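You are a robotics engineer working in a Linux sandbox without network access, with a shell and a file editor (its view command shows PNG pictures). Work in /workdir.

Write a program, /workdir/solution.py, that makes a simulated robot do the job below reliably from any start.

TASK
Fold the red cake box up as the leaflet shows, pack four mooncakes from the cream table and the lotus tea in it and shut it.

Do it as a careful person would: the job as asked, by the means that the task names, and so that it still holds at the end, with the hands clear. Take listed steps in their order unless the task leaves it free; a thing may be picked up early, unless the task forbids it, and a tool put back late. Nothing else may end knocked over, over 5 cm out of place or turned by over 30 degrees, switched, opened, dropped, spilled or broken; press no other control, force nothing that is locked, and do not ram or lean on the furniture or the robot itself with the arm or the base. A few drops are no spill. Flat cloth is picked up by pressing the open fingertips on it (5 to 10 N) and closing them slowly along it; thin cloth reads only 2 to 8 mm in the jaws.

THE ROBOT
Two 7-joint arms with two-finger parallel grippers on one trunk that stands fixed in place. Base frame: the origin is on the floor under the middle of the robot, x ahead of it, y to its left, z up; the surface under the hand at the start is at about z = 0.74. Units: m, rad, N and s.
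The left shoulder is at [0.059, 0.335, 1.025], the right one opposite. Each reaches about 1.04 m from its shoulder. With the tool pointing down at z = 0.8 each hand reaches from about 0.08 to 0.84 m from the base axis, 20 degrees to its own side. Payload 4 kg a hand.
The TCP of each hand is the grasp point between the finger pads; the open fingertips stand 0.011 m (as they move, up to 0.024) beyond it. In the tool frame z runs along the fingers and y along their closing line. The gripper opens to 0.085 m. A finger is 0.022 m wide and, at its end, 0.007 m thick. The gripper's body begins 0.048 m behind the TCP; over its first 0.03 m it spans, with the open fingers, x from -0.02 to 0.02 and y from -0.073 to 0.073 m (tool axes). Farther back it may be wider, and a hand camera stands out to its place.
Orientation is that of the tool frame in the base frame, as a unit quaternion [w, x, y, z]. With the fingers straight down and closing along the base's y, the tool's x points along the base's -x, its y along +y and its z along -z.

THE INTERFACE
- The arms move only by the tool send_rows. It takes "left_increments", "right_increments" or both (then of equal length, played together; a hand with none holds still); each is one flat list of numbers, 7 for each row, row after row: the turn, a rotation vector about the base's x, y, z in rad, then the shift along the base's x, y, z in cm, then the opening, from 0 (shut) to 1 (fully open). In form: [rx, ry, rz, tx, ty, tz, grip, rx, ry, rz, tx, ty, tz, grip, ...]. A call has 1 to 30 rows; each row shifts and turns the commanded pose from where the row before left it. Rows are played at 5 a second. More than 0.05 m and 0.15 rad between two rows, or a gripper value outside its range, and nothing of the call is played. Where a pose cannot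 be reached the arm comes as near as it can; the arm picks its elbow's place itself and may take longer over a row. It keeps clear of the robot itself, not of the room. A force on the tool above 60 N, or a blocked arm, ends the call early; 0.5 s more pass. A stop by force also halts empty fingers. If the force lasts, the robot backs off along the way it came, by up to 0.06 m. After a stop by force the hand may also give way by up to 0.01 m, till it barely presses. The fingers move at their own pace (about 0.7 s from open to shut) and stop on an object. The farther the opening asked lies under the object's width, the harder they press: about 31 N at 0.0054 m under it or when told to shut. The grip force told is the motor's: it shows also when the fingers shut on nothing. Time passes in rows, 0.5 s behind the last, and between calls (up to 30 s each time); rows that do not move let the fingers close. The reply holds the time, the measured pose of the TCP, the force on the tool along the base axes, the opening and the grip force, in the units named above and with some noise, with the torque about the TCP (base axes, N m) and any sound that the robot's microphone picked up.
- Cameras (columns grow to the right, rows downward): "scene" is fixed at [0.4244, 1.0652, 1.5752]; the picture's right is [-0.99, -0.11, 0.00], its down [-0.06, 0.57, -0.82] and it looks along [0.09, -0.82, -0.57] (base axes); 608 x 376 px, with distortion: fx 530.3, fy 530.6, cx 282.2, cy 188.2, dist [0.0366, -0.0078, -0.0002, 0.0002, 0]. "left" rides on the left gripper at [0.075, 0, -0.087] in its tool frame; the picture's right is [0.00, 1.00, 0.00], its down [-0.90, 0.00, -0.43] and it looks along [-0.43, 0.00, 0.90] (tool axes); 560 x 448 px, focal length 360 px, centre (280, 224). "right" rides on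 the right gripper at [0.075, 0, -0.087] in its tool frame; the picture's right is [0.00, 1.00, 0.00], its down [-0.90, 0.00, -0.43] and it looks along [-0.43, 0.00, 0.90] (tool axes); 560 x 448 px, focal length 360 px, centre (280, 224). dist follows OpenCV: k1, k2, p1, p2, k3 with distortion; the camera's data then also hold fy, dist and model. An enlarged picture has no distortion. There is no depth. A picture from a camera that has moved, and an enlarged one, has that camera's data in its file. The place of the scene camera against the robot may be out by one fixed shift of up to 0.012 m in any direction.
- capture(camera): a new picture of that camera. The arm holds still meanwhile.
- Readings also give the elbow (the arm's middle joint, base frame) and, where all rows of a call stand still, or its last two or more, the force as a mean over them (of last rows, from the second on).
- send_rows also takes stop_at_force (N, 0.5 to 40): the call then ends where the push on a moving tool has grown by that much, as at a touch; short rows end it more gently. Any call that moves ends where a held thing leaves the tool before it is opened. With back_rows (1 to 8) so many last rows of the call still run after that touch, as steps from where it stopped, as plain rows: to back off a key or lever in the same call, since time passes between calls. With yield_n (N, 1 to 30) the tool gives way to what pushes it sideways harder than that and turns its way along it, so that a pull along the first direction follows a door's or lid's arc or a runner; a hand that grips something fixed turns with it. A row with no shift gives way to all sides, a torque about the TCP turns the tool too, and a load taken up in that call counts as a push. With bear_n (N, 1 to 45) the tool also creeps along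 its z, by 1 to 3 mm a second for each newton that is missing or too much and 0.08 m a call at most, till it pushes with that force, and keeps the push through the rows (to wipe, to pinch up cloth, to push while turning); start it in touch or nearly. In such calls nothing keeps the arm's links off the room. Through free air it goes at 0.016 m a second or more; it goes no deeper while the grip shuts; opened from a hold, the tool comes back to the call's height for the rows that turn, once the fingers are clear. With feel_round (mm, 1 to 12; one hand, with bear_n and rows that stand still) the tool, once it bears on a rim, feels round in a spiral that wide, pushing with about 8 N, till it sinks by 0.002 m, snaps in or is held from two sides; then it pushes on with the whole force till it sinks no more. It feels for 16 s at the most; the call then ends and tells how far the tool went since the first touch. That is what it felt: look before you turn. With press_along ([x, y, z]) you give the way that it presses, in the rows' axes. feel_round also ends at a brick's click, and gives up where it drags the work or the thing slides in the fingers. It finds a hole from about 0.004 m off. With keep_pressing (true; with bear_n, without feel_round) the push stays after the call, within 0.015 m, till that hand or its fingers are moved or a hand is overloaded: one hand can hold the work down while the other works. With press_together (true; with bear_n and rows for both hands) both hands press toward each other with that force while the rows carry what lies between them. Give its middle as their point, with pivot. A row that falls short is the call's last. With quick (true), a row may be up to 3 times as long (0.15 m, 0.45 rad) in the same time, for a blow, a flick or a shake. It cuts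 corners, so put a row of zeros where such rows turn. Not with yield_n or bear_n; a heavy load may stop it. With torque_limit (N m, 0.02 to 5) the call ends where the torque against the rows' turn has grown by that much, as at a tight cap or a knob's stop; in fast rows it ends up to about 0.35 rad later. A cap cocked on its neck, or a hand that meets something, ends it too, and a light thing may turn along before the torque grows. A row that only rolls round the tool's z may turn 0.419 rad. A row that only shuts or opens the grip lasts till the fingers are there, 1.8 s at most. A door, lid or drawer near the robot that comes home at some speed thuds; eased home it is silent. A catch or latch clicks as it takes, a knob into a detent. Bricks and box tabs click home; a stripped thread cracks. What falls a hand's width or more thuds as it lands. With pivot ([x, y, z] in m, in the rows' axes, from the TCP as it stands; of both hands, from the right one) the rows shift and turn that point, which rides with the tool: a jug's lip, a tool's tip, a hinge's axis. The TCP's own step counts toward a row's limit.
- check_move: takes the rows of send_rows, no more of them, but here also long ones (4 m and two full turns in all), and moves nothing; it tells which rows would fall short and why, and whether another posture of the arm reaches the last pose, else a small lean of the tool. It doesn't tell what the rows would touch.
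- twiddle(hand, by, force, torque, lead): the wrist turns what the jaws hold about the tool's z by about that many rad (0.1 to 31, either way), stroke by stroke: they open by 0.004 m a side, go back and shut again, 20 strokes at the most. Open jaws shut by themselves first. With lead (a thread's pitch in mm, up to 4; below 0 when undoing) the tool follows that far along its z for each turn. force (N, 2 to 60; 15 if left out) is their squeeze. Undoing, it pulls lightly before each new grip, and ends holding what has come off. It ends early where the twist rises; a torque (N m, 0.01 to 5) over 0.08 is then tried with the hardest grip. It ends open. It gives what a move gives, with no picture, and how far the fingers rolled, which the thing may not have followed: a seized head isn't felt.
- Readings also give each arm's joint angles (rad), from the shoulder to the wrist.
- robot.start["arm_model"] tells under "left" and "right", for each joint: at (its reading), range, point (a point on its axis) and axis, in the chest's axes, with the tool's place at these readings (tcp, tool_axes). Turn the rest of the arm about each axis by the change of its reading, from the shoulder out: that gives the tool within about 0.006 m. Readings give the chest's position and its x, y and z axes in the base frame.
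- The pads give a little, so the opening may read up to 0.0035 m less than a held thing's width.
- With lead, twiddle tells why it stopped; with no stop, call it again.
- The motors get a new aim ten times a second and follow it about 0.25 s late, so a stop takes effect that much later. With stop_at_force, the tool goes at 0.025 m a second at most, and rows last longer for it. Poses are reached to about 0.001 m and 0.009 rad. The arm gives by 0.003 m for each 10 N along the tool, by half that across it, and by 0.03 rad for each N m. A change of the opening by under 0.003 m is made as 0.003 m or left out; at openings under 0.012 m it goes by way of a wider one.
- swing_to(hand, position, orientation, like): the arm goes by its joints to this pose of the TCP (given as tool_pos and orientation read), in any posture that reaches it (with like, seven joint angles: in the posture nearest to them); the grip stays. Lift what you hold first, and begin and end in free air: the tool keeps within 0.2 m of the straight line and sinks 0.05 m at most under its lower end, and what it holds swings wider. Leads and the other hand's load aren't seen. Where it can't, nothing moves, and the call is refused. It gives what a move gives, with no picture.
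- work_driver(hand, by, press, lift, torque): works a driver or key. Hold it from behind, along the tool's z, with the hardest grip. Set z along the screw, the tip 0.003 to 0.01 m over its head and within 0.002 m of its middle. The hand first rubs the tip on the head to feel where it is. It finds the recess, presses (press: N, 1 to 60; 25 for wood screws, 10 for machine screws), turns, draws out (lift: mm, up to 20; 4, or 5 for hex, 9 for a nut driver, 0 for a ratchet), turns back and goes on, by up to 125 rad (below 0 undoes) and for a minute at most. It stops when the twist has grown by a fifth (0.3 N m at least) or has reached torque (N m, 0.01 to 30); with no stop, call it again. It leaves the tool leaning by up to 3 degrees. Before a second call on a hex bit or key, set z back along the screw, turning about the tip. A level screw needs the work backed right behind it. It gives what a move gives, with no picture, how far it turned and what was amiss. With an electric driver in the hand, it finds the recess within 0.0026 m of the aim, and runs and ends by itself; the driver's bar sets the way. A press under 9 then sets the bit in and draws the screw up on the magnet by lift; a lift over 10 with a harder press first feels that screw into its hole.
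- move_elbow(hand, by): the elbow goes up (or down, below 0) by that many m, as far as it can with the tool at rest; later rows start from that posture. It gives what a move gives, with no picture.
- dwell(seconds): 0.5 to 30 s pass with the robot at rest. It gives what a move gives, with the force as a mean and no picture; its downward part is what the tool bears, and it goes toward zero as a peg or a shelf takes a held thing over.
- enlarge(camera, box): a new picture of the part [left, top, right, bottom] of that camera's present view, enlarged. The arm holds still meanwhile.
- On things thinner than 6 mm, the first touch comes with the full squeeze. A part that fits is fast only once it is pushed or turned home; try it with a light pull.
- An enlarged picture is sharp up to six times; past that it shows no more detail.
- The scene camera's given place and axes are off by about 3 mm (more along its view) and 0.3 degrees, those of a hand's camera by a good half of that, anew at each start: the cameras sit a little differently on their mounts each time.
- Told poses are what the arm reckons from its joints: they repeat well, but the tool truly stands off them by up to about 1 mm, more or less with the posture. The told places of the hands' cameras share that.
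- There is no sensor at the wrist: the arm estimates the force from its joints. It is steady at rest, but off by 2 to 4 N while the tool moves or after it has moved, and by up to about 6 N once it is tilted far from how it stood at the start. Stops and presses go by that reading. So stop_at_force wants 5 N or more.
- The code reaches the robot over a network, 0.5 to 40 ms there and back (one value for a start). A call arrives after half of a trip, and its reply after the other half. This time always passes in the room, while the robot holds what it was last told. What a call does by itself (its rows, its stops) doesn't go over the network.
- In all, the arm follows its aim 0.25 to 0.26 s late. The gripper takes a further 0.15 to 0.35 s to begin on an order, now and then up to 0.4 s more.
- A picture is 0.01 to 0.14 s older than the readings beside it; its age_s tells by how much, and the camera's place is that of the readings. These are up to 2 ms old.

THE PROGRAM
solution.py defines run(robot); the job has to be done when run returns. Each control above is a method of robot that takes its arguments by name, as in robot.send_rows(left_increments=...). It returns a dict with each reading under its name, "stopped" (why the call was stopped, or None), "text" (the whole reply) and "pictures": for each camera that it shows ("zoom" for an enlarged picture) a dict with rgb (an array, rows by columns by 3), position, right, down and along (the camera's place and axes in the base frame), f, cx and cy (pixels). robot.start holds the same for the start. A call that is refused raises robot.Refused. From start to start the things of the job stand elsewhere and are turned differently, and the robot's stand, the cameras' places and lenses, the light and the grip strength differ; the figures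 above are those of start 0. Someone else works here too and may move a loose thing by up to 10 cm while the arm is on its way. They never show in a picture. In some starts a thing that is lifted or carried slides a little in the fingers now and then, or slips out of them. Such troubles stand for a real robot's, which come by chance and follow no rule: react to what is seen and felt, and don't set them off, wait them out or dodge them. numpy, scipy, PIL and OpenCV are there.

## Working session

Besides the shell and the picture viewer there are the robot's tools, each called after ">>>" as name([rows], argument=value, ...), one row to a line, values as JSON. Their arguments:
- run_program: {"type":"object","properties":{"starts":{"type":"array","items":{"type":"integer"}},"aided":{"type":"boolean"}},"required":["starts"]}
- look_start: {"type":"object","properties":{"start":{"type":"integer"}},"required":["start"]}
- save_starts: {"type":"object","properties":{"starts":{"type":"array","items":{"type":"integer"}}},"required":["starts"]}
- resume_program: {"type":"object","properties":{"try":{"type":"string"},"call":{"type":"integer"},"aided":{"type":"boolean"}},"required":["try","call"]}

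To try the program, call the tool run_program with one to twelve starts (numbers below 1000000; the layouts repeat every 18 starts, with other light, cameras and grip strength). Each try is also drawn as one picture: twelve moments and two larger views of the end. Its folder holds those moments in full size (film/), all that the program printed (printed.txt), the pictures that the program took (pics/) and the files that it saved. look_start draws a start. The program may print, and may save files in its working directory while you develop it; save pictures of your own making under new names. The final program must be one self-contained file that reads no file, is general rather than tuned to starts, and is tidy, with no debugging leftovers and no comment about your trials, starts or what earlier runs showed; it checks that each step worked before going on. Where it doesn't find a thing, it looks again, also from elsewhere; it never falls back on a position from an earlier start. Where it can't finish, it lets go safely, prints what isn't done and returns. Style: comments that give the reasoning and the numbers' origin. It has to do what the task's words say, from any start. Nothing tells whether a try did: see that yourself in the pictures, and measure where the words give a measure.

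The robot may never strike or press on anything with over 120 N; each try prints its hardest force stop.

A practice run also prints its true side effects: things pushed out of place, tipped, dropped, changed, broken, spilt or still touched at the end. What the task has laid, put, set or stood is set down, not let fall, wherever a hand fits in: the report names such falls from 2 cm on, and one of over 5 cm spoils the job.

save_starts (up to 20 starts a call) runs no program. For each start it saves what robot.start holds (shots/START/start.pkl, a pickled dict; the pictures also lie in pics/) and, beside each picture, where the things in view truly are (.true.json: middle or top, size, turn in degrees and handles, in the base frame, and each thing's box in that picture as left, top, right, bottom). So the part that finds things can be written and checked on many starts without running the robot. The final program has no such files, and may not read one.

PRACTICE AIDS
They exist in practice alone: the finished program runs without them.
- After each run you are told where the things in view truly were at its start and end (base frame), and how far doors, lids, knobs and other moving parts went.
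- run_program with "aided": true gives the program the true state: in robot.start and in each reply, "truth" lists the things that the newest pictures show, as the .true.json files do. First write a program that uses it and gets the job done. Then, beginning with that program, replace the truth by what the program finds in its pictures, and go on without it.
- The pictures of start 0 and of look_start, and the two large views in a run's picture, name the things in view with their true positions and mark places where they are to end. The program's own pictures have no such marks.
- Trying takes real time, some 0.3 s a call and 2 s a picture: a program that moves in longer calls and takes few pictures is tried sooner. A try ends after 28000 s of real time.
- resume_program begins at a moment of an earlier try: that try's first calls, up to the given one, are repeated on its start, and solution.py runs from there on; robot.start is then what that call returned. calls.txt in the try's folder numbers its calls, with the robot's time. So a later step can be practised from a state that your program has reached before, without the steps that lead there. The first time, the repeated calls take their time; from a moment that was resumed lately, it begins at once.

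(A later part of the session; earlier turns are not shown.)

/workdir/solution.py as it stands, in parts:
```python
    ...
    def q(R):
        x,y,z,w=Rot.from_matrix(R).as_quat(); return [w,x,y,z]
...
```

View /workdir/view/a.png

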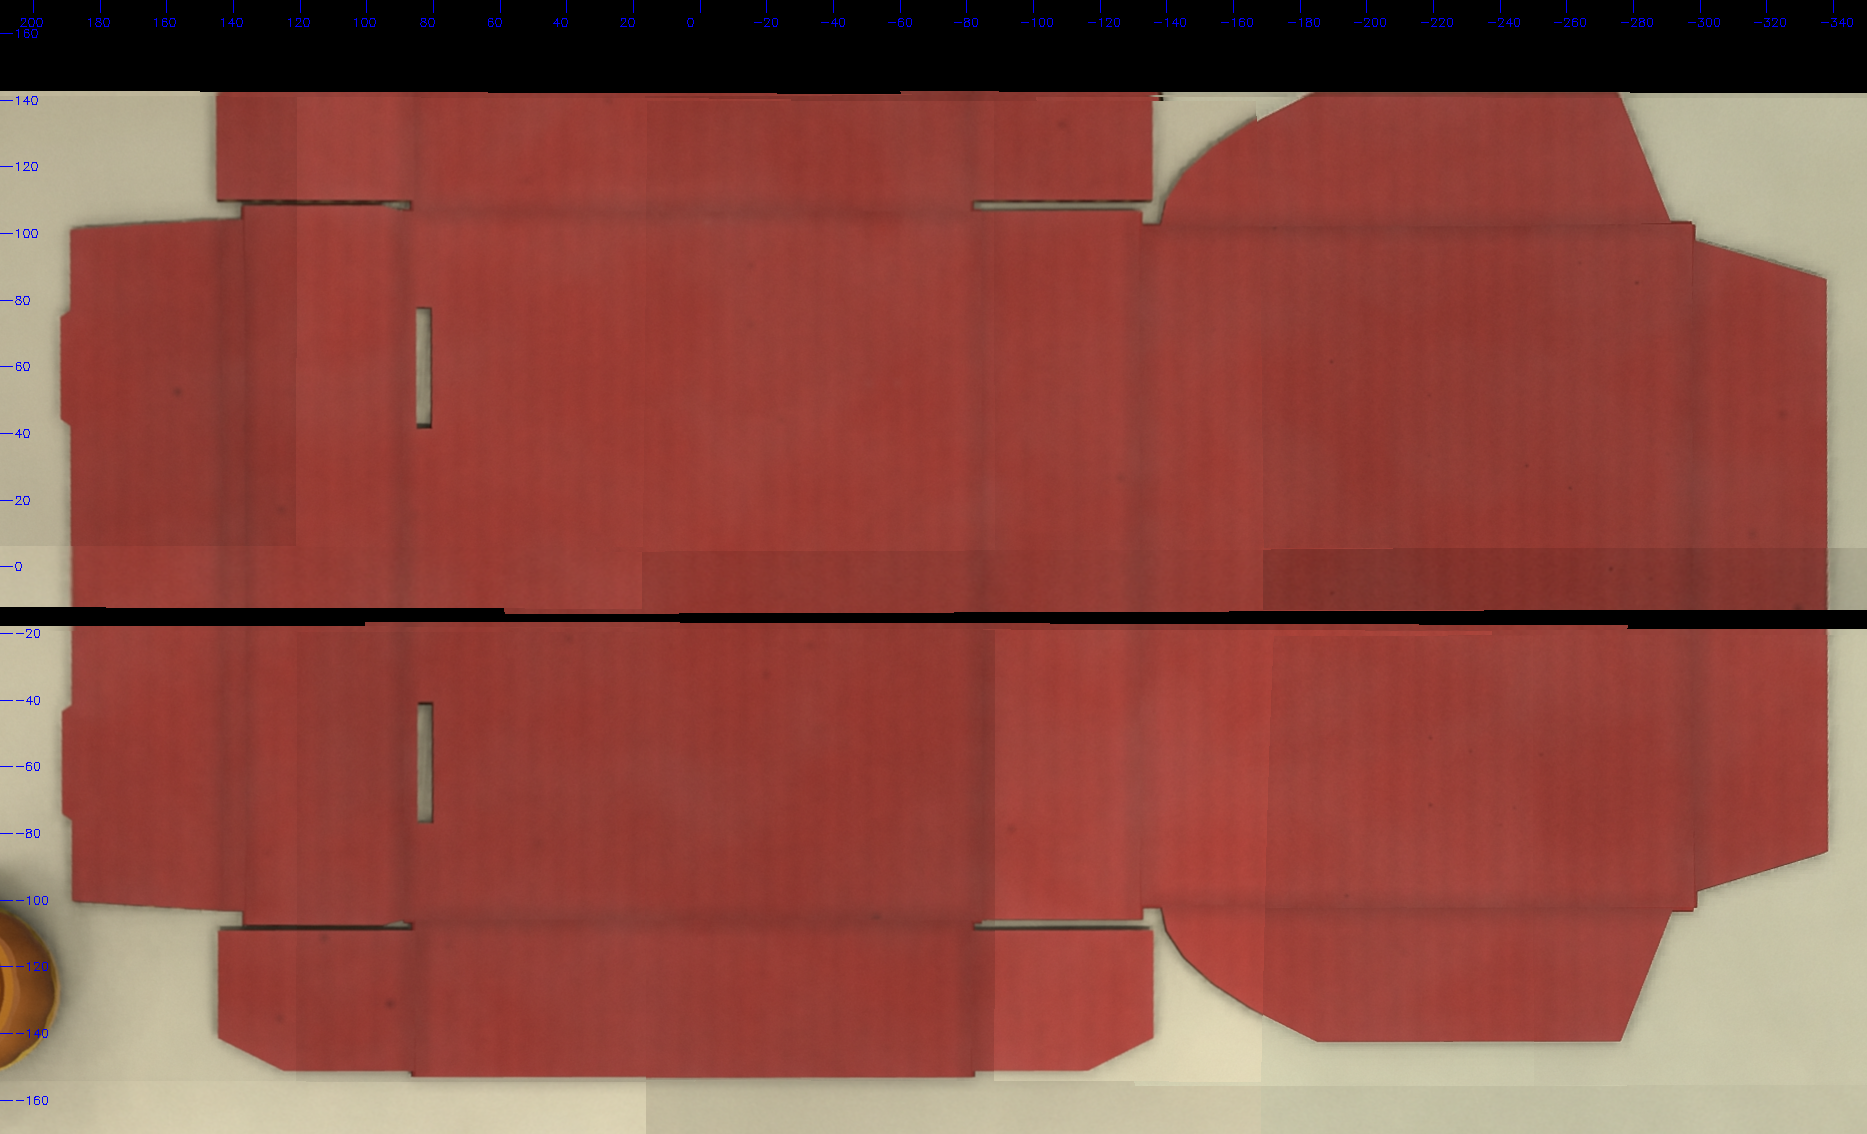

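```bash
mkdir -p /workdir/dev; cd /workdir; cat > dev/lib0.py <<'EOF'
import numpy as np
from scipy.spatial.transform import Rotation as Rot
np.set_printoptions(precision=1,suppress=True,linewidth=200)
MM=1e-3
def rx(d): return Rot.from_euler('x',d,degrees=True).as_matrix()
def ry(d): return Rot.from_euler('y',d,degrees=True).as_matrix()
def rz(d): return Rot.from_euler('z',d,degrees=True).as_matrix()
DOWN=np.diag([-1.,1,-1])
def quat(R):
    x,y,z,w=Rot.from_matrix(R).as_quat(); return [float(w),float(x),float(y),float(z)]
def mat(q): return Rot.from_quat([q[1],q[2],q[3],q[0]]).as_matrix()
def reach(gap): return 11+np.sqrt(57.5**2-(37-(85-gap)/2)**2)-44
class Bot:
    """all in mm; poses are (tip point, R, gap) in the box frame"""
    def __init__(s,robot):
        s.r=robot; s.last=robot.start; s.cmd={}; s.gap={}
        for h in('left','right'):
            s.sync(h); s.gap[h]=s.last[h+'_finger_gap']*1000
        s.o=np.zeros(3); s.B=np.eye(3)
    def sync(s,h):
        s.cmd[h]=(np.array(s.last[h+'_tool_pos'])*1000,mat(s.last[h+'_orientation']))
    def frame(s,o,yaw): s.o=np.array(o,float); s.B=rz(yaw); s.yaw=yaw
    def truth(s,cam='scene',show=True,r=None):
        r=r or s.r.capture(camera=cam); T={}
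        for t in r['truth']: T[t['name'].replace('red cake box ','')]=t
        if show:
            b=T.get('red cake box')
            print('  T %.1f'%s.last['clock'],{k:t['now'] for k,t in T.items() if 'now' in t}, b and (s.B.T@(np.array(b['centre'])*1000-s.o),b['yaw'],b['tilt']))
        return T
    def tip(s,h):
        R=mat(s.last[h+'_orientation']); p=np.array(s.last[h+'_tool_pos'])*1000+R[:,2]*reach(s.last[h+'_finger_gap']*1000)
        return s.B.T@(p-s.o)
    def force(s,h): return s.B.T@np.array(s.last[h+'_force'])
    def say(s,t=''):
        print('%-14s t=%.1f'%(t,s.last['clock']),*['%s %s F%s g%.1f/%.0f'%(h[0],s.tip(h),s.force(h),s.last[h+'_finger_gap']*1000,s.last[h+'_finger_force']) for h in('left','right')], s.last['stopped'] or '', [l for l in s.last['text'].split('\n') if not l.startswith(('left_','right_','chest','clock')) and l.strip()] or '')
    def tcp(s,p,R,g):
        R=s.B@R; return s.o+s.B@np.array(p,float)-R[:,2]*reach(g),R
    def rows(s,h,way,step,turn):
        p0,R0=s.cmd[h]; g0=s.gap[h]; out=[]
        for p,R,g in way:
            p1,R1=s.tcp(p,R,g); w=Rot.from_matrix(R1@R0.T).as_rotvec()
            n=max(1,int(np.ceil(max(np.linalg.norm(p1-p0)/step,np.linalg.norm(w)/turn)-1e-6)))
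            for k in range(1,n+1): out.append((p0+(p1-p0)*k/n,Rot.from_rotvec(w*k/n).as_matrix()@R0,g0+(g-g0)*k/n))
            p0,R0,g0=p1,R1,g
        return out
    def go(s,left=None,right=None,step=40,turn=.14,**kw):
        W={h:s.rows(h,w,step,turn) for h,w in(('left',left),('right',right)) if w}
        n=max(len(w) for w in W.values())
        for w in W.values(): w+= [w[-1]]*(n-len(w))
        for a in range(0,n,30):
            args={}
            for h,w in W.items():
                flat=[]; p0,R0=s.cmd[h]
                for p,R,g in w[a:a+30]:
                    flat+=list(Rot.from_matrix(R@R0.T).as_rotvec())+list((p-p0)/10)+[min(1,max(0,g/85))]; p0,R0=p,R
                args[h+'_increments']=[float(v) for v in flat]; s.cmd[h]=(p0,R0); s.gap[h]=g
            s.last=s.r.send_rows(**args,**kw)
            if s.last['stopped']:
                print('STOP',s.last['stopped'])
                for h in W: s.sync(h)
                return False
        return True
    def swing(s,h,p,R,like=None):
        p,R=s.tcp(p,R,s.gap[h]); kw={'like':like} if like is not None else {}
        s.last=s.r.swing_to(hand=h,position=[float(v) for v in p/1000],orientation=quat(R),**kw); s.cmd[h]=(p,R)
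    def dwell(s,t): s.last=s.r.dwell(seconds=t)
def start_frame(b):
    T={t['name']:t for t in b.r.start['truth']}
    c=np.array(T['red cake box']['centre'])*1000; c[2]=740
    b.frame(c,(T['red cake box']['yaw'])%360-180)
    return T
def tool(yaw=0,lx=0,ly=0):
    """yaw about vertical; lx, ly: wrist leans toward +X / +Y by degrees"""
    return rx(-ly)@ry(lx)@rz(yaw)@DOWN
EOF
cat > dev/e1.py <<'EOF'
def run(robot):
    b=Bot(robot); start_frame(b)
    RL=tool(0,0,20); RR=tool(0,0,0)
    b.go(left=[([0,70,60],RL,0)],right=[([-172,-30,150],RR,0)]); b.say('above')
    b.go(left=[([0,50,10],RL,0)],right=[([-172,-30,10],RR,0)]); b.say('near')
    b.go(left=[([0,50,0],RL,0)],right=[([-172,-30,2],RR,0)],step=3); b.say('press')
    b.dwell(1); b.say('dwell')
    b.go(right=[([-172,-30,0.7],RR,0)],step=3); b.say('low')
    b.go(right=[([-163.5,-30,0.7],RR,0)],step=2); b.say('edge')
    b.truth()
    for a in (10,20,40,60):
        r=46
        x=-106.5-r*np.cos(np.radians(a))-11; z=r*np.sin(np.radians(a))*0.8
        b.go(right=[([x,-30,z],RR,0)],step=2); b.say('arc %d'%a); b.truth()
EOF
cat dev/lib0.py dev/e1.py > solution.py
```

```text
(no output)
```

>>> run_program(starts=[17], aided=true)

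```text
start 17: the program ran to its end; ended at 16 s after 15 calls; force stops 0; side effects: cake box is still touched; picture: runs/005_start17/film.png
truly, at the start (base frame, m): red cake box middle [0.56, 0.101, 0.741], turned 178.0 degrees; mooncake middle [0.732, 0.393, 0.753], turned -93.0 degrees; red cake box inside top [0.56, 0.099, 0.743], turned 178.0 degrees; mooncake middle [0.628, -0.399, 0.753], turned -175.0 degrees; mooncake middle [0.783, -0.306, 0.753], turned 62.0 degrees; mooncake middle [0.44, 0.322, 0.753], turned -67.0 degrees; lotus tea middle [0.77, -0.187, 0.754], turned 34.0 degrees; red cake box front wall middle [0.564, 0.212, 0.741], turned to -0.0 degrees (shut 90.0, open 0.0); red cake box right front ear middle [0.434, 0.218, 0.741], turned to -0.0 degrees (shut 90.0, open 0.0); red cake box wall top middle [0.565, 0.239, 0.741], turned to -0.0 degrees (shut 90.0, open 0.0); red cake box inner wall middle [0.566, 0.266, 0.741], turned to -0.0 degrees (shut 90.0, open 0.0); red cake box lid flap middle [0.55, -0.216, 0.741], turned to 0.0 degrees (shut 90.0, open 0.0); red cake box right side middle [0.43, 0.105, 0.741], turned to 0.0 degrees (shut 90.0, open 0.0); red cake box lid middle [0.554, -0.115, 0.741], turned to 0.0 degrees (shut 90.0, open 0.0); red cake box right lid wing middle [0.433, -0.114, 0.741], turned to 0.0 degrees (shut 90.0, open 0.0); red cake box left front ear middle [0.695, 0.209, 0.741], turned to -0.0 degrees (shut 90.0, open 0.0)
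truly, at the end (base frame, m): red cake box middle [0.562, 0.101, 0.741], turned 178.0 degrees; mooncake middle [0.732, 0.393, 0.753], turned -93.0 degrees; red cake box inside top [0.562, 0.099, 0.743], turned 178.0 degrees; mooncake middle [0.628, -0.399, 0.753], turned -175.0 degrees; mooncake middle [0.783, -0.306, 0.753], turned 62.0 degrees; mooncake middle [0.44, 0.322, 0.753], turned -67.0 degrees; lotus tea middle [0.77, -0.187, 0.754], turned 34.0 degrees; red cake box front wall middle [0.565, 0.212, 0.742], turned to 0.0 degrees (shut 90.0, open 0.0); red cake box right side middle [0.431, 0.105, 0.742], turned to 0.7 degrees (shut 90.0, open 0.0); red cake box wall top middle [0.566, 0.239, 0.742], turned to -0.0 degrees (shut 90.0, open 0.0); red cake box right back ear middle [0.428, -0.005, 0.742], turned to 0.0 degrees (shut 90.0, open 0.0); red cake box inner wall middle [0.567, 0.266, 0.742], turned to -0.0 degrees (shut 90.0, open 0.0); red cake box right front ear middle [0.435, 0.217, 0.742], turned to 0.0 degrees (shut 90.0, open 0.0); red cake box left front ear middle [0.696, 0.209, 0.742], turned to 0.0 degrees (shut 90.0, open 0.0); red cake box left side middle [0.692, 0.097, 0.742], turned to 0.0 degrees (shut 90.0, open 0.0); red cake box back wall middle [0.558, -0.01, 0.741], turned to -0.0 degrees (shut 90.0, open 0.0)
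truly, parts that move: red cake box front wall turns from 90 (shut) to 0 (open) degrees: -0 at the start, -0 to -0 on the way, 0 at the end; red cake box right front ear turns from 90 (shut) to 0 (open) degrees: -0 at the start, -0 to -0 on the way, 0 at the end; red cake box wall top turns from 90 (shut) to 0 (open) degrees: -0 at the start, -0 to -0 on the way, -0 at the end; red cake box inner wall turns from 90 (shut) to 0 (open) degrees: -0 at the start, -0 to -0 on the way, -0 at the end; red cake box lid flap turns from 90 (shut) to 0 (open) degrees: 0 at the start, 0 to 0 on the way, 0 at the end; red cake box right side turns from 90 (shut) to 0 (open) degrees: 0 at the start, 0 to 0.7 on the way, 0.7 at the end; red cake box lid turns from 90 (shut) to 0 (open) degrees: 0 at the start, 0 to 0 on the way, 0 at the end; red cake box right lid wing turns from 90 (shut) to 0 (open) degrees: 0 at the start, 0 to 0 on the way, 0 at the end
t joints allow a turn about the tool's z of: [0.873, -6.283]", "right joints allow a turn about the tool's z of: [6.109, -1.571]"]
dwell          t=6.8 l [ 0.1 49.8  3.3] F[-0.7  2.7  6.2] g0.0/35 r [-171.5  -29.6    1.9] F[ 1.2 -0.1 -0.4] g0.0/35  
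low            t=7.5 l [ 0.1 49.8  3.3] F[-0.7  2.8  6.2] g0.0/35 r [-171.8  -29.7    0.7] F[ 1.4 -0.3 -0.3] g0.0/36  ["right joints allow a turn about the tool's z of: [6.109, -1.571]"]
edge           t=9.0 l [ 0.6 49.7  3.4] F[-0.1  2.9  5.7] g0.0/35 r [-164.2  -29.6    0.1] F[-1.2 -0.5 -0.2] g0.0/34  ["right joints allow a turn about the tool's z of: [6.109, -1.571]"]
  T 9.0 {'right side': -0.0, 'front wall': 0.0, 'wall top': -0.0, 'right back ear': 0.0, 'inner wall': -0.0, 'right front ear': 0.0, 'left front ear': 0.0, 'left side': 0.0, 'back wall': 0.0} (array([1., 0., 1.]), 178.0, 0)
arc 10         t=10.2 l [ 1.2 49.7  3.5] F[0.4 2.7 5.6] g0.0/35 r [-162.4  -30.3    6.7] F[ 0.8 -0.2 -0.7] g0.0/36  ["right joints allow a turn about the tool's z of: [6.109, -1.571]"]
  T 10.2 {'right side': 0.7, 'front wall': 0.0, 'wall top': -0.0, 'right back ear': 0.0, 'inner wall': -0.0, 'right front ear': 0.0, 'left front ear': 0.0, 'left side': 0.0, 'back wall': -0.0} (array([2. , 0.1, 1. ]), 178.0, 0)
arc 20         t=11.5 l [ 1.2 49.7  3.5] F[0.3 2.8 5.6] g0.0/35 r [-160.6  -29.6   12.1] F[ 0.8  0.7 -0.4] g0.0/36  ["right joints allow a turn about the tool's z of: [6.109, -1.571]"]
  T 11.5 {'right side': 0.7, 'front wall': 0.0, 'wall top': -0.0, 'right back ear': 0.0, 'inner wall': -0.0, 'right front ear': 0.0, 'left front ear': 0.0, 'left side': 0.0, 'back wall': -0.0} (array([2. , 0.1, 1. ]), 178.0, 0)
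arc 40         t=13.4 l [ 1.2 49.7  3.5] F[0.4 2.7 5.6] g0.0/35 r [-153.   -28.9   23.4] F[ 0.6  0.4 -1.2] g0.0/35  ["right joints allow a turn about the tool's z of: [6.109, -1.571]"]
  T 13.4 {'front wall': 0.0, 'right side': 0.7, 'wall top': -0.0, 'right back ear': 0.0, 'inner wall': -0.0, 'right front ear': 0.0, 'left front ear': 0.0, 'left side': 0.0, 'back wall': -0.0} (array([2. , 0.1, 1. ]), 178.0, 0)
arc 60         t=15.6 l [ 1.2 49.7  3.5] F[0.3 2.8 5.6] g0.0/36 r [-140.4  -30.1   31.7] F[-0.2  0.1 -1.2] g0.0/35  ["right joints allow a turn about the tool's z of: [6.109, -1.571]"]
  T 15.6 {'front wall': 0.0, 'right side': 0.7, 'wall top': -0.0, 'right back ear': 0.0, 'inner wall': -0.0, 'right front ear': 0.0, 'left front ear': 0.0, 'left side': 0.0, 'back wall': -0.0} (array([2. , 0.1, 1. ]), 178.0, 0)
```

View /workdir/runs/005_start17/film.png

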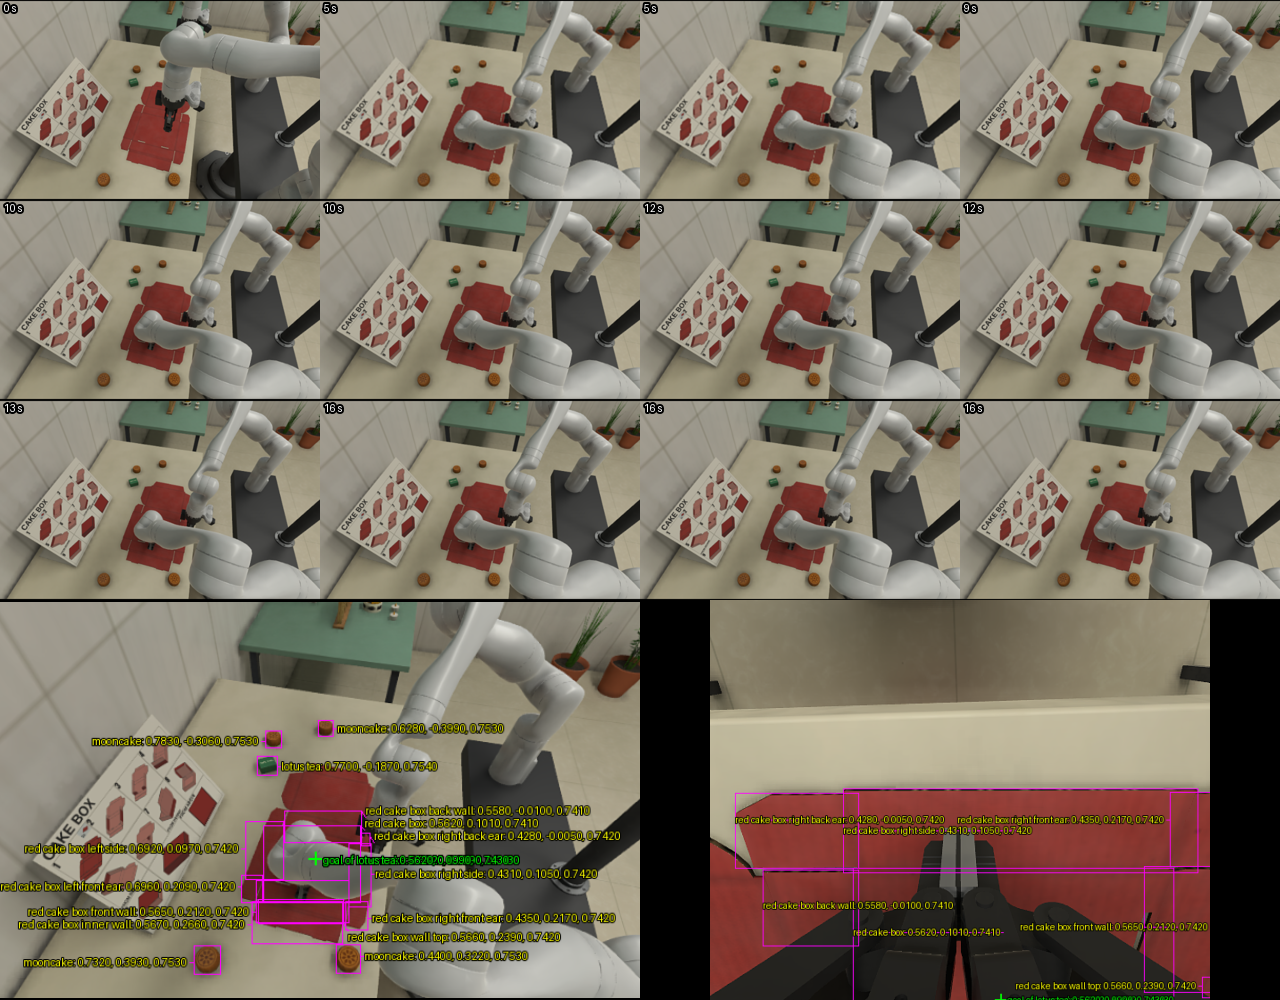

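```bash
cd /workdir; head -c 1500 runs/005_start17/printed.txt
```

```text
above          t=2.5 l [-0.7 70.1 59.9] F[ 1.2  1.9 -0.7] g0.0/35 r [-171.9  -29.2  149.3] F[0.3 0.6 0.2] g0.0/36  ["left joints allow a turn about the tool's z of: [0.873, -6.283]", "right joints allow a turn about the tool's z of: [6.109, -1.571]"]
near           t=4.0 l [-0.6 50.1 10. ] F[-0.7  1.7 -1.2] g0.0/35 r [-171.7  -29.9    9.6] F[ 0.7 -0.1 -0.6] g0.0/36  ["left joints allow a turn about the tool's z of: [0.873, -6.283]", "right joints allow a turn about the tool's z of: [6.109, -1.571]"]
press          t=5.3 l [ 0.1 49.8  3.4] F[-0.7  2.8  6.1] g0.0/35 r [-171.7  -29.7    1.6] F[ 1.3 -0.2 -0.5] g0.0/36  ["left joints allow a turn about the tool's z of: [0.873, -6.283]", "right joints allow a turn about the tool's z of: [6.109, -1.571]"]
dwell          t=6.8 l [ 0.1 49.8  3.3] F[-0.7  2.7  6.2] g0.0/35 r [-171.5  -29.6    1.9] F[ 1.2 -0.1 -0.4] g0.0/35  
low            t=7.5 l [ 0.1 49.8  3.3] F[-0.7  2.8  6.2] g0.0/35 r [-171.8  -29.7    0.7] F[ 1.4 -0.3 -0.3] g0.0/36  ["right joints allow a turn about the tool's z of: [6.109, -1.571]"]
edge           t=9.0 l [ 0.6 49.7  3.4] F[-0.1  2.9  5.7] g0.0/35 r [-164.2  -29.6    0.1] F[-1.2 -0.5 -0.2] g0.0/34  ["right joints allow a turn about the tool's z of: [6.109, -1.571]"]
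  T 9.0 {'right side': -0.0, 'front wall': 0.0, 'wall top': -0.0, 'right back ear': 0.0, 'inner wall': -0.0, 'right front ear': 0.0, 'left front ear': 0.0, 'left side': 0.0, 'back wall': 0.0} (array([1., 0., 1.]), 178.0, 0)
arc 10         t=10.2 l 
```

```bash
cd /workdir; python3 - <<'EOF'
s=open('dev/lib0.py').read()
s=s.replace("not l.startswith(('left_','right_','chest','clock'))","not l.startswith(('left','right','chest','clock'))")
s=s.replace("np.set_printoptions(","""import builtins
_log=open('log.txt','w')
def print(*a): builtins.print(*a,file=_log,flush=True)
np.set_printoptions(""")
s=s.replace("{k:t['now'] for k,t in T.items() if 'now' in t}","' '.join('%s=%.1f'%(''.join(w[0] for w in k.split()),t['now']) for k,t in sorted(T.items()) if 'now' in t and abs(t['now'])>.05)")
open('dev/lib0.py','w').write(s)
EOF
cat > dev/e1.py <<'EOF'
def run(robot):
    b=Bot(robot); start_frame(b)
    RL=tool(0,0,20); RR=tool(0,0,0)
    b.go(left=[([0,70,60],RL,0)],right=[([-172,-30,150],RR,0)]); b.say('above')
    b.go(left=[([0,30,10],RL,0)],right=[([-172,-30,10],RR,0)]); b.say('near')
    b.go(left=[([0,30,-6],RL,0)],right=[([-172,-30,-2],RR,0)],step=3); b.say('press')
    b.go(right=[([-172,-30,0.2],RR,0)],step=3); b.say('low')
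    for x in (-166,-165,-164,-163,-162,-161):
        b.go(right=[([x,-30,0.2],RR,0)],step=2); b.say('edge')
    b.truth('right')
    for z in (1,2,3,4,6,9,14,20):
        x=-106.5-np.sqrt(43.5**2-z*z)-11
        b.go(right=[([x,-30,z],RR,0)],step=2); b.say('arc %d'%z); b.truth('right')
EOF
cat dev/lib0.py dev/e1.py > solution.py
```

```text
(no output)
```

>>> run_program(starts=[17], aided=true)

```text
start 17: the program ran to its end; ended at 20 s after 27 calls; force stops 0; side effects: cake box is still touched; picture: runs/006_start17/film.png
truly, at the start (base frame, m): red cake box middle [0.56, 0.101, 0.741], turned 178.0 degrees; mooncake middle [0.732, 0.393, 0.753], turned -93.0 degrees; red cake box inside top [0.56, 0.099, 0.743], turned 178.0 degrees; mooncake middle [0.628, -0.399, 0.753], turned -175.0 degrees; mooncake middle [0.783, -0.306, 0.753], turned 62.0 degrees; mooncake middle [0.44, 0.322, 0.753], turned -67.0 degrees; lotus tea middle [0.77, -0.187, 0.754], turned 34.0 degrees; red cake box front wall middle [0.564, 0.212, 0.741], turned to -0.0 degrees (shut 90.0, open 0.0); red cake box right front ear middle [0.434, 0.218, 0.741], turned to -0.0 degrees (shut 90.0, open 0.0); red cake box wall top middle [0.565, 0.239, 0.741], turned to -0.0 degrees (shut 90.0, open 0.0); red cake box inner wall middle [0.566, 0.266, 0.741], turned to -0.0 degrees (shut 90.0, open 0.0); red cake box lid flap middle [0.55, -0.216, 0.741], turned to 0.0 degrees (shut 90.0, open 0.0); red cake box right side middle [0.43, 0.105, 0.741], turned to 0.0 degrees (shut 90.0, open 0.0); red cake box lid middle [0.554, -0.115, 0.741], turned to 0.0 degrees (shut 90.0, open 0.0); red cake box right lid wing middle [0.433, -0.114, 0.741], turned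 to 0.0 degrees (shut 90.0, open 0.0); red cake box left front ear middle [0.695, 0.209, 0.741], turned to -0.0 degrees (shut 90.0, open 0.0)
truly, at the end (base frame, m): red cake box middle [0.563, 0.101, 0.741], turned 178.0 degrees; mooncake middle [0.732, 0.393, 0.753], turned -93.0 degrees; red cake box inside top [0.563, 0.099, 0.743], turned 178.0 degrees; mooncake middle [0.628, -0.399, 0.753], turned -175.0 degrees; mooncake middle [0.783, -0.306, 0.753], turned 62.0 degrees; mooncake middle [0.44, 0.322, 0.753], turned -67.0 degrees; lotus tea middle [0.77, -0.187, 0.754], turned 34.0 degrees; red cake box right side middle [0.433, 0.104, 0.742], turned to 1.3 degrees (shut 90.0, open 0.0); red cake box front wall middle [0.566, 0.211, 0.742], turned to 0.0 degrees (shut 90.0, open 0.0); red cake box right back ear middle [0.43, -0.006, 0.742], turned to 0.0 degrees (shut 90.0, open 0.0); red cake box wall top middle [0.567, 0.239, 0.742], turned to -0.0 degrees (shut 90.0, open 0.0); red cake box inner wall middle [0.568, 0.266, 0.742], turned to -0.0 degrees (shut 90.0, open 0.0); red cake box left side middle [0.694, 0.097, 0.742], turned to 0.0 degrees (shut 90.0, open 0.0); red cake box right front ear middle [0.436, 0.217, 0.742], turned to 0.0 degrees (shut 90.0, open 0.0); red cake box back wall middle [0.56, -0.01, 0.741], turned to 0.0 degrees (shut 90.0, open 0.0); red cake box left front ear middle [0.697, 0.209, 0.742], turned to 0.0 degrees (shut 90.0, open 0.0)
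truly, parts that move: red cake box front wall turns from 90 (shut) to 0 (open) degrees: -0 at the start, -0 to -0 on the way, 0 at the end; red cake box right front ear turns from 90 (shut) to 0 (open) degrees: -0 at the start, -0 to -0 on the way, 0 at the end; red cake box wall top turns from 90 (shut) to 0 (open) degrees: -0 at the start, -0 to -0 on the way, -0 at the end; red cake box inner wall turns from 90 (shut) to 0 (open) degrees: -0 at the start, -0 to -0 on the way, -0 at the end; red cake box lid flap turns from 90 (shut) to 0 (open) degrees: 0 at the start, 0 to 0 on the way, 0 at the end; red cake box right side turns from 90 (shut) to 0 (open) degrees: 0 at the start, 0 to 1.8 on the way, 1.3 at the end; red cake box lid turns from 90 (shut) to 0 (open) degrees: 0 at the start, 0 to 0 on the way, 0 at the end; red cake box right lid wing turns from 90 (shut) to 0 (open) degrees: 0 at the start, 0 to 0 on the way, 0 at the end
```

```bash
cd /workdir; d=$(ls -d runs/* | tail -1); ls $d; cat $d/log.txt
```

```text
calls.txt
film
film.png
log.txt
pics
printed.txt
solution.py
above          t=2.5 l [-0.7 70.1 59.9] F[ 1.2  1.9 -0.7] g0.0/35 r [-171.9  -29.2  149.3] F[0.3 0.6 0.2] g0.0/36  
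near           t=3.8 l [-0.7 30.2  9.6] F[-0.   1.  -1.6] g0.0/35 r [-171.8  -29.4    9.4] F[ 0.4 -0.1 -0.2] g0.0/36  
press          t=5.5 l [ 0.1 30.   2.9] F[-4.9  3.4 15.7] g0.0/35 r [-171.9  -29.3   -0.4] F[ 0.9 -1.3  3.1] g0.0/36  
low            t=6.2 l [ 0.1 30.   2.8] F[-4.8  3.5 16. ] g0.0/35 r [-172.3  -29.4   -0.4] F[ 1.2 -0.7 -0.1] g0.0/35  
edge           t=7.3 l [ 0.1 30.   2.8] F[-4.8  3.5 16. ] g0.0/36 r [-165.9  -29.8    0.5] F[ 0.5 -0.2 -1. ] g0.0/36  
edge           t=8.1 l [ 0.1 30.   2.8] F[-4.8  3.5 16. ] g0.0/35 r [-165.1  -29.7    0.6] F[ 0.2 -0.3 -0.6] g0.0/36  
edge           t=9.5 l [ 1.  30.   3.1] F[-3.   3.1 15.5] g0.0/35 r [-163.9  -29.7    0.4] F[-2.4  0.1 -0.8] g0.0/34  
edge           t=10.2 l [ 1.4 30.   3.1] F[-2.5  3.  15.5] g0.0/35 r [-163.4  -29.7    0.4] F[-2.4 -0.7 -0.1] g0.0/34  
edge           t=11.0 l [ 1.4 30.   3.1] F[-2.4  3.  15.5] g0.0/35 r [-163.4  -29.7    0.4] F[-3.  -0.9 -0.3] g0.0/34  
edge           t=11.7 l [ 2.1 30.   3.1] F[-1.2  3.  14.7] g0.0/35 r [-162.5  -29.8    0.5] F[-3.7  0.1 -0.8] g0.0/34  
  T 11.7  (array([3. , 0.1, 1. ]), 178.0, 0)
arc 1          t=12.4 l [ 2.2 30.   3.1] F[-1.2  3.  14.6] g0.0/35 r [-162.5  -29.8    0.5] F[-3.7  0.1 -0.7] g0.0/34  
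  T 12.4  (array([3. , 0.1, 1. ]), 178.0, 0)
arc 2          t=13.2 l [ 2.5 30.   3.1] F[-0.8  2.6 14.6] g0.0/35 r [-161.9  -30.     1.6] F[-2.5 -0.2 -2.2] g0.0/34  
  T 13.2 rs=1.0 (array([3. , 0.1, 1. ]), 178.0, 0)
arc 3          t=13.9 l [ 2.5 30.   3.1] F[-0.9  2.7 14.9] g0.0/35 r [-161.9  -30.     1.9] F[-2.3  0.2 -2.2] g0.0/34  
  T 13.9 rs=1.4 (array([3. , 0.1, 1. ]), 178.0, 0)
arc 4          t=14.7 l [ 2.5 30.   3.1] F[-0.9  2.7 15. ] g0.0/35 r [-161.9  -29.7    3.7] F[-2.7 -0.4 -0.8] g0.0/34  
  T 14.7 rs=1.8 (array([3. , 0.1, 1. ]), 178.0, 0)
arc 6          t=16.3 l [ 2.5 30.   3.1] F[-0.9  2.7 15. ] g0.0/35 r [-159.8  -29.2    6. ] F[ 0.2 -0.5 -1. ] g0.0/35  
  T 16.3 rs=1.3 (array([3. , 0.1, 1. ]), 178.0, 0)
arc 9          t=17.3 l [ 2.5 30.   3.1] F[-0.9  2.7 15.1] g0.0/35 r [-159.4  -29.2    9.3] F[ 1.  -0.5 -0.6] g0.0/35  
  T 17.3 rs=1.3 (array([3. , 0.1, 1. ]), 178.0, 0)
arc 14         t=18.4 l [ 2.5 30.   3.1] F[-0.9  2.6 15.1] g0.0/35 r [-158.1  -29.4   13.6] F[ 0.6  0.7 -0.8] g0.0/35  
  T 18.4 rs=1.3 (array([3. , 0.1, 1. ]), 178.0, 0)
arc 20         t=19.8 l [ 2.5 30.   3.1] F[-0.9  2.6 14.9] g0.0/35 r [-156.   -28.7   20.7] F[ 1.   0.1 -1.8] g0.0/36  
  T 19.8 rs=1.3 (array([3. , 0.1, 1. ]), 178.0, 0)
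```

```bash
cd /workdir; cat > dev/e1.py <<'EOF'
def run(robot):
    b=Bot(robot); start_frame(b)
    RL=tool(0,0,20); RR=tool(0,0,0)
    b.go(left=[([0,70,60],RL,0)],right=[([-172,-30,150],RR,0)]); b.say('above')
    b.go(left=[([0,30,10],RL,0)],right=[([-172,-30,10],RR,0)]); b.say('near')
    b.go(left=[([0,30,-10],RL,0)],right=[([-172,-30,-1],RR,0)],step=3); b.say('press')
    b.go(right=[([-155,-30,-.5],RR,0)],step=2); b.say('edge')
    b.truth('right')
    def arc(a,r=38): return ([-106.5-r*np.cos(np.radians(a))-11,-30,r*np.sin(np.radians(a))],RR,0)
    b.go(right=[arc(a) for a in (5,10,15,20,25)],step=4); b.say('arc'); b.truth('right')
    b.go(right=[arc(a) for a in (30,35,40,45)],step=4); b.say('arc'); b.truth('right')
    for x in (-135,-119,-105,-95,-85):
        b.go(right=[([x,-30,30],RR,0)],step=4); b.say('push'); b.truth('right')
        b.go(right=[([x-28,-30,30],RR,0)],step=8); b.say('back'); b.truth('right')
    b.dwell(5); b.truth('right')
    b.dwell(20); b.truth('right')
    b.dwell(30); b.truth('right')
EOF
cat dev/lib0.py dev/e1.py > solution.py
```

```text
(no output)
```

>>> run_program(starts=[17], aided=true)

```text
start 17: the program ran to its end; ended at 86 s after 35 calls; force stops 0; side effects: cake box is still touched; picture: runs/007_start17/film.png
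truly, at the start (base frame, m): red cake box middle [0.56, 0.101, 0.741], turned 178.0 degrees; mooncake middle [0.732, 0.393, 0.753], turned -93.0 degrees; red cake box inside top [0.56, 0.099, 0.743], turned 178.0 degrees; mooncake middle [0.628, -0.399, 0.753], turned -175.0 degrees; mooncake middle [0.783, -0.306, 0.753], turned 62.0 degrees; mooncake middle [0.44, 0.322, 0.753], turned -67.0 degrees; lotus tea middle [0.77, -0.187, 0.754], turned 34.0 degrees; red cake box front wall middle [0.564, 0.212, 0.741], turned to -0.0 degrees (shut 90.0, open 0.0); red cake box right front ear middle [0.434, 0.218, 0.741], turned to -0.0 degrees (shut 90.0, open 0.0); red cake box wall top middle [0.565, 0.239, 0.741], turned to -0.0 degrees (shut 90.0, open 0.0); red cake box inner wall middle [0.566, 0.266, 0.741], turned to -0.0 degrees (shut 90.0, open 0.0); red cake box lid flap middle [0.55, -0.216, 0.741], turned to 0.0 degrees (shut 90.0, open 0.0); red cake box right side middle [0.43, 0.105, 0.741], turned to 0.0 degrees (shut 90.0, open 0.0); red cake box lid middle [0.554, -0.115, 0.741], turned to 0.0 degrees (shut 90.0, open 0.0); red cake box right lid wing middle [0.433, -0.114, 0.741], turned to 0.0 degrees (shut 90.0, open 0.0); red cake box left front ear middle [0.695, 0.209, 0.741], turned to -0.0 degrees (shut 90.0, open 0.0)
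truly, at the end (base frame, m): red cake box middle [0.566, 0.1, 0.741], turned 179.0 degrees; mooncake middle [0.732, 0.393, 0.753], turned -93.0 degrees; red cake box inside top [0.565, 0.098, 0.743], turned 179.0 degrees; mooncake middle [0.628, -0.399, 0.753], turned -175.0 degrees; mooncake middle [0.783, -0.306, 0.753], turned 62.0 degrees; mooncake middle [0.44, 0.322, 0.753], turned -67.0 degrees; lotus tea middle [0.77, -0.187, 0.754], turned 34.0 degrees; red cake box right side middle [0.435, 0.103, 0.742], turned to 0.6 degrees (shut 90.0, open 0.0); red cake box front wall middle [0.568, 0.211, 0.742], turned to 0.0 degrees (shut 90.0, open 0.0); red cake box right back ear middle [0.433, -0.007, 0.742], turned to 0.0 degrees (shut 90.0, open 0.0); red cake box wall top middle [0.568, 0.238, 0.742], turned to -0.0 degrees (shut 90.0, open 0.0); red cake box inner wall middle [0.569, 0.265, 0.742], turned to -0.0 degrees (shut 90.0, open 0.0); red cake box left side middle [0.696, 0.097, 0.742], turned to 0.0 degrees (shut 90.0, open 0.0); red cake box right front ear middle [0.437, 0.215, 0.742], turned to 0.0 degrees (shut 90.0, open 0.0); red cake box back wall middle [0.563, -0.011, 0.741], turned to 0.0 degrees (shut 90.0, open 0.0); red cake box left front ear middle [0.698, 0.21, 0.742], turned to 0.0 degrees (shut 90.0, open 0.0)
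truly, parts that move: red cake box front wall turns from 90 (shut) to 0 (open) degrees: -0 at the start, -0 to -0 on the way, 0 at the end; red cake box right front ear turns from 90 (shut) to 0 (open) degrees: -0 at the start, -0 to -0 on the way, 0 at the end; red cake box wall top turns from 90 (shut) to 0 (open) degrees: -0 at the start, -0 to -0 on the way, -0 at the end; red cake box inner wall turns from 90 (shut) to 0 (open) degrees: -0 at the start, -0 to -0 on the way, -0 at the end; red cake box lid flap turns from 90 (shut) to 0 (open) degrees: 0 at the start, 0 to 0 on the way, 0 at the end; red cake box right side turns from 90 (shut) to 0 (open) degrees: 0 at the start, 0 to 0.6 on the way, 0.6 at the end; red cake box lid turns from 90 (shut) to 0 (open) degrees: 0 at the start, 0 to 0 on the way, 0 at the end; red cake box right lid wing turns from 90 (shut) to 0 (open) degrees: 0 at the start, 0 to 0 on the way, 0 at the end
```

```bash
cd /workdir; d=$(ls -d runs/* | tail -1); cat $d/log.txt
```

```text
above          t=2.5 l [-0.7 70.1 59.9] F[ 1.2  1.9 -0.7] g0.0/35 r [-171.9  -29.2  149.3] F[0.3 0.6 0.2] g0.0/36  
near           t=3.8 l [-0.7 30.2  9.6] F[-0.   1.  -1.6] g0.0/35 r [-171.8  -29.4    9.4] F[ 0.4 -0.1 -0.2] g0.0/36  
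press          t=5.7 l [-0.  30.1  2.7] F[-7.2  5.4 23.6] g0.0/35 r [-172.2  -29.3   -0.4] F[ 1.  -0.4  0.5] g0.0/36  
edge           t=8.0 l [ 3.7 30.2  2.9] F[-0.4  4.  22. ] g0.0/36 r [-160.3  -30.5   -0.2] F[-8.2 -1.4  2.4] g0.0/34  
  T 8.0  (array([ 5. , -0.8,  1. ]), 179.0, 0)
arc            t=9.6 l [ 4.2 30.2  2.9] F[ 0.1  3.5 21.4] g0.0/35 r [-151.8  -30.2   16.2] F[ 0.4 -0.4 -1.1] g0.0/36  
  T 9.6 rs=0.6 (array([ 6. , -0.8,  1. ]), 179.0, 0)
arc            t=10.9 l [ 4.2 30.2  2.9] F[ 0.1  3.4 21.4] g0.0/36 r [-144.7  -30.2   27.2] F[ 0.8 -0.7 -0.4] g0.0/35  
  T 10.9 rs=0.6 (array([ 6. , -0.8,  1. ]), 179.0, 0)
push           t=12.1 l [ 4.2 30.2  2.9] F[ 0.1  3.5 21.5] g0.0/35 r [-135.1  -29.6   30.4] F[ 0.7 -0.1  0.2] g0.0/35  
  T 12.1 rs=0.6 (array([ 6. , -0.8,  1. ]), 179.0, 0)
back           t=13.4 l [ 4.2 30.2  2.9] F[ 0.2  3.4 21.3] g0.0/35 r [-163.3  -30.2   30.5] F[ 0.9  0.6 -0.9] g0.0/35  
  T 13.4 rs=0.6 (array([ 6. , -0.8,  1. ]), 179.0, 0)
push           t=16.1 l [ 4.3 30.1  2.9] F[-0.   3.5 21.5] g0.0/35 r [-118.8  -29.4   29.5] F[ 0.7  0.4 -1.4] g0.0/36  
  T 16.1 rs=0.6 (array([ 6. , -0.8,  1. ]), 179.0, 0)
back           t=17.5 l [ 4.3 30.1  2.9] F[ 0.1  3.4 21.4] g0.0/35 r [-147.2  -29.4   30.8] F[ 1.5 -0.7  0.1] g0.0/36  
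  T 17.5 rs=0.6 (array([ 6. , -0.8,  1. ]), 179.0, 0)
push           t=20.2 l [ 4.3 30.1  2.9] F[ 0.1  3.5 21.6] g0.0/35 r [-104.8  -29.7   29.8] F[ 0.1  0.  -1.1] g0.0/35  
  T 20.2 rs=0.6 (array([ 6. , -0.8,  1. ]), 179.0, 0)
back           t=21.6 l [ 4.3 30.1  2.9] F[ 0.3  3.4 21.3] g0.0/36 r [-132.7  -29.8   30.3] F[ 1.1 -0.5 -1.5] g0.0/36  
  T 21.6 rs=0.6 (array([ 6. , -0.8,  1. ]), 179.0, 0)
push           t=24.1 l [ 4.3 30.1  2.9] F[ 0.1  3.3 21.3] g0.0/35 r [-95.  -29.7  29.6] F[ 0.8 -0.5  0.2] g0.0/36  
  T 24.1 rs=0.6 (array([ 6. , -0.8,  1. ]), 179.0, 0)
back           t=25.4 l [ 4.3 30.1  2.9] F[ 0.2  3.4 21.5] g0.0/35 r [-123.   -29.2   29.7] F[ 1.3  0.6 -0.1] g0.0/35  
  T 25.4 rs=0.6 (array([ 6. , -0.8,  1. ]), 179.0, 0)
push           t=28.0 l [ 4.3 30.1  2.9] F[ 0.1  3.4 21.5] g0.0/35 r [-85.2 -29.3  30.2] F[ 0.4  0.3 -1.2] g0.0/36  
  T 28.0 rs=0.6 (array([ 6. , -0.8,  1. ]), 179.0, 0)
back           t=29.3 l [ 4.3 30.1  2.9] F[ 0.1  3.3 21.4] g0.0/36 r [-113.   -28.7   30.7] F[ 0.2 -0.3 -0.2] g0.0/35  
  T 29.3 rs=0.6 (array([ 6. , -0.8,  1. ]), 179.0, 0)
  T 34.9 rs=0.6 (array([ 6. , -0.8,  1. ]), 179.0, 0)
  T 55.4 rs=0.6 (array([ 6. , -0.8,  1. ]), 179.0, 0)
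  T 85.9 rs=0.6 (array([ 6. , -0.8,  1. ]), 179.0, 0)
```

```bash
cd /workdir; cat > dev/e1.py <<'EOF'
def look_R(d,up):
    # tool orientation whose camera looks along d, picture-up along up
    d=np.array(d,float); d/=np.linalg.norm(d); dn=-np.array(up,float); dn-=d*(dn@d); dn/=np.linalg.norm(dn); rt=np.cross(dn,d)
    C=np.array([[0,1,0],[-.9026,0,-.4304],[-.4304,0,.9026]]).T
    return np.array([rt,dn,d]).T@C.T
def run(robot):
    b=Bot(robot); b.frame([550,0,740],0)
    RL=look_R([0,-1,0],[0,0,1])
    print(RL)
    cam=np.array([0,220,290.]); p=cam-RL@np.array([75,0,-87.])+RL[:,2]*reach(85)
    b.swing('right',[0,-100,200],DOWN)
    b.swing('left',p,RL)
    for yaw in (0,-90):
      for g in (85,0):
        b.go(right=[([0,-100,200+reach(85)-reach(g)+100],tool(yaw),g)]); b.go(right=[([0,-100,200+reach(85)-reach(g)+100],tool(yaw),g)]*4); b.say()
        print(b.last['right_tool_pos'],b.last['right_orientation'])
        robot.capture(camera='left')
        robot.enlarge(camera='left',box=[180,90,380,250])
EOF
cat dev/lib0.py dev/e1.py > solution.py
```

```text
(no output)
```

>>> run_program(starts=[17])

```text
start 17: the program crashed; ended at 2 s after 2 calls; force stops 0; side effects: none; picture: runs/008_start17/film.png
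truly, at the start (base frame, m): red cake box middle [0.56, 0.101, 0.741], turned 178.0 degrees; mooncake middle [0.732, 0.393, 0.753], turned -93.0 degrees; red cake box inside top [0.56, 0.099, 0.743], turned 178.0 degrees; mooncake middle [0.628, -0.399, 0.753], turned -175.0 degrees; mooncake middle [0.783, -0.306, 0.753], turned 62.0 degrees; mooncake middle [0.44, 0.322, 0.753], turned -67.0 degrees; lotus tea middle [0.77, -0.187, 0.754], turned 34.0 degrees; red cake box front wall middle [0.564, 0.212, 0.741], turned to -0.0 degrees (shut 90.0, open 0.0); red cake box right front ear middle [0.434, 0.218, 0.741], turned to -0.0 degrees (shut 90.0, open 0.0); red cake box wall top middle [0.565, 0.239, 0.741], turned to -0.0 degrees (shut 90.0, open 0.0); red cake box inner wall middle [0.566, 0.266, 0.741], turned to -0.0 degrees (shut 90.0, open 0.0); red cake box lid flap middle [0.55, -0.216, 0.741], turned to 0.0 degrees (shut 90.0, open 0.0); red cake box right side middle [0.43, 0.105, 0.741], turned to 0.0 degrees (shut 90.0, open 0.0); red cake box lid middle [0.554, -0.115, 0.741], turned to 0.0 degrees (shut 90.0, open 0.0); red cake box right lid wing middle [0.433, -0.114, 0.741], turned to 0.0 degrees (shut 90.0, open 0.0); red cake box left front ear middle [0.695, 0.209, 0.741], turned to -0.0 degrees (shut 90.0, open 0.0)
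truly, at the end (base frame, m): red cake box middle [0.56, 0.101, 0.741], turned 178.0 degrees; mooncake middle [0.732, 0.393, 0.753], turned -93.0 degrees; red cake box inside top [0.56, 0.099, 0.743], turned 178.0 degrees; mooncake middle [0.628, -0.399, 0.753], turned -175.0 degrees; mooncake middle [0.783, -0.306, 0.753], turned 62.0 degrees; mooncake middle [0.44, 0.322, 0.753], turned -67.0 degrees; lotus tea middle [0.77, -0.187, 0.754], turned 34.0 degrees; red cake box lid middle [0.554, -0.115, 0.741], turned to 0.0 degrees (shut 90.0, open 0.0); red cake box back wall middle [0.557, -0.01, 0.741], turned to -0.0 degrees (shut 90.0, open 0.0); red cake box lid flap middle [0.55, -0.216, 0.741], turned to 0.0 degrees (shut 90.0, open 0.0); red cake box right lid wing middle [0.433, -0.114, 0.741], turned to 0.0 degrees (shut 90.0, open 0.0); red cake box left lid wing middle [0.674, -0.122, 0.741], turned to 0.0 degrees (shut 90.0, open 0.0); red cake box right back ear middle [0.427, -0.005, 0.741], turned to 0.0 degrees (shut 90.0, open 0.0); red cake box left back ear middle [0.687, -0.013, 0.741], turned to 0.0 degrees (shut 90.0, open 0.0); red cake box front wall middle [0.564, 0.212, 0.741], turned to -0.0 degrees (shut 90.0, open 0.0); red cake box right front ear middle [0.434, 0.218, 0.741], turned to -0.0 degrees (shut 90.0, open 0.0)
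truly, parts that move: red cake box front wall turns from 90 (shut) to 0 (open) degrees: -0 at the start, -0 to -0 on the way, -0 at the end; red cake box right front ear turns from 90 (shut) to 0 (open) degrees: -0 at the start, -0 to -0 on the way, -0 at the end; red cake box wall top turns from 90 (shut) to 0 (open) degrees: -0 at the start, -0 to -0 on the way, -0 at the end; red cake box inner wall turns from 90 (shut) to 0 (open) degrees: -0 at the start, -0 to -0 on the way, -0 at the end; red cake box lid flap turns from 90 (shut) to 0 (open) degrees: 0 at the start, 0 to 0 on the way, 0 at the end; red cake box right side turns from 90 (shut) to 0 (open) degrees: 0 at the start, 0 to 0 on the way, 0 at the end; red cake box lid turns from 90 (shut) to 0 (open) degrees: 0 at the start, 0 to 0 on the way, 0 at the end; red cake box right lid wing turns from 90 (shut) to 0 (open) degrees: 0 at the start, 0 to 0 on the way, 0 at the end
Traceback (most recent call last):
  File "solution.py", line 89, in run
    b.swing('left',p,RL)
    ~~~~~~~^^^^^^^^^^^^^
  File "solution.py", line 68, in swing
    s.last=s.r.swing_to(hand=h,position=[float(v) for v in p/1000],orientation=quat(R),**kw); s.cmd[h]=(p,R)
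           ~~~~~~~~~~~~^^^^^^^^^^^^^^^^^^^^^^^^^^^^^^^^^^^^^^^^^^^^^^^^^^^^^^^^^^^^^^^^^^^^^
Refused: it found no way there; nothing moved
```

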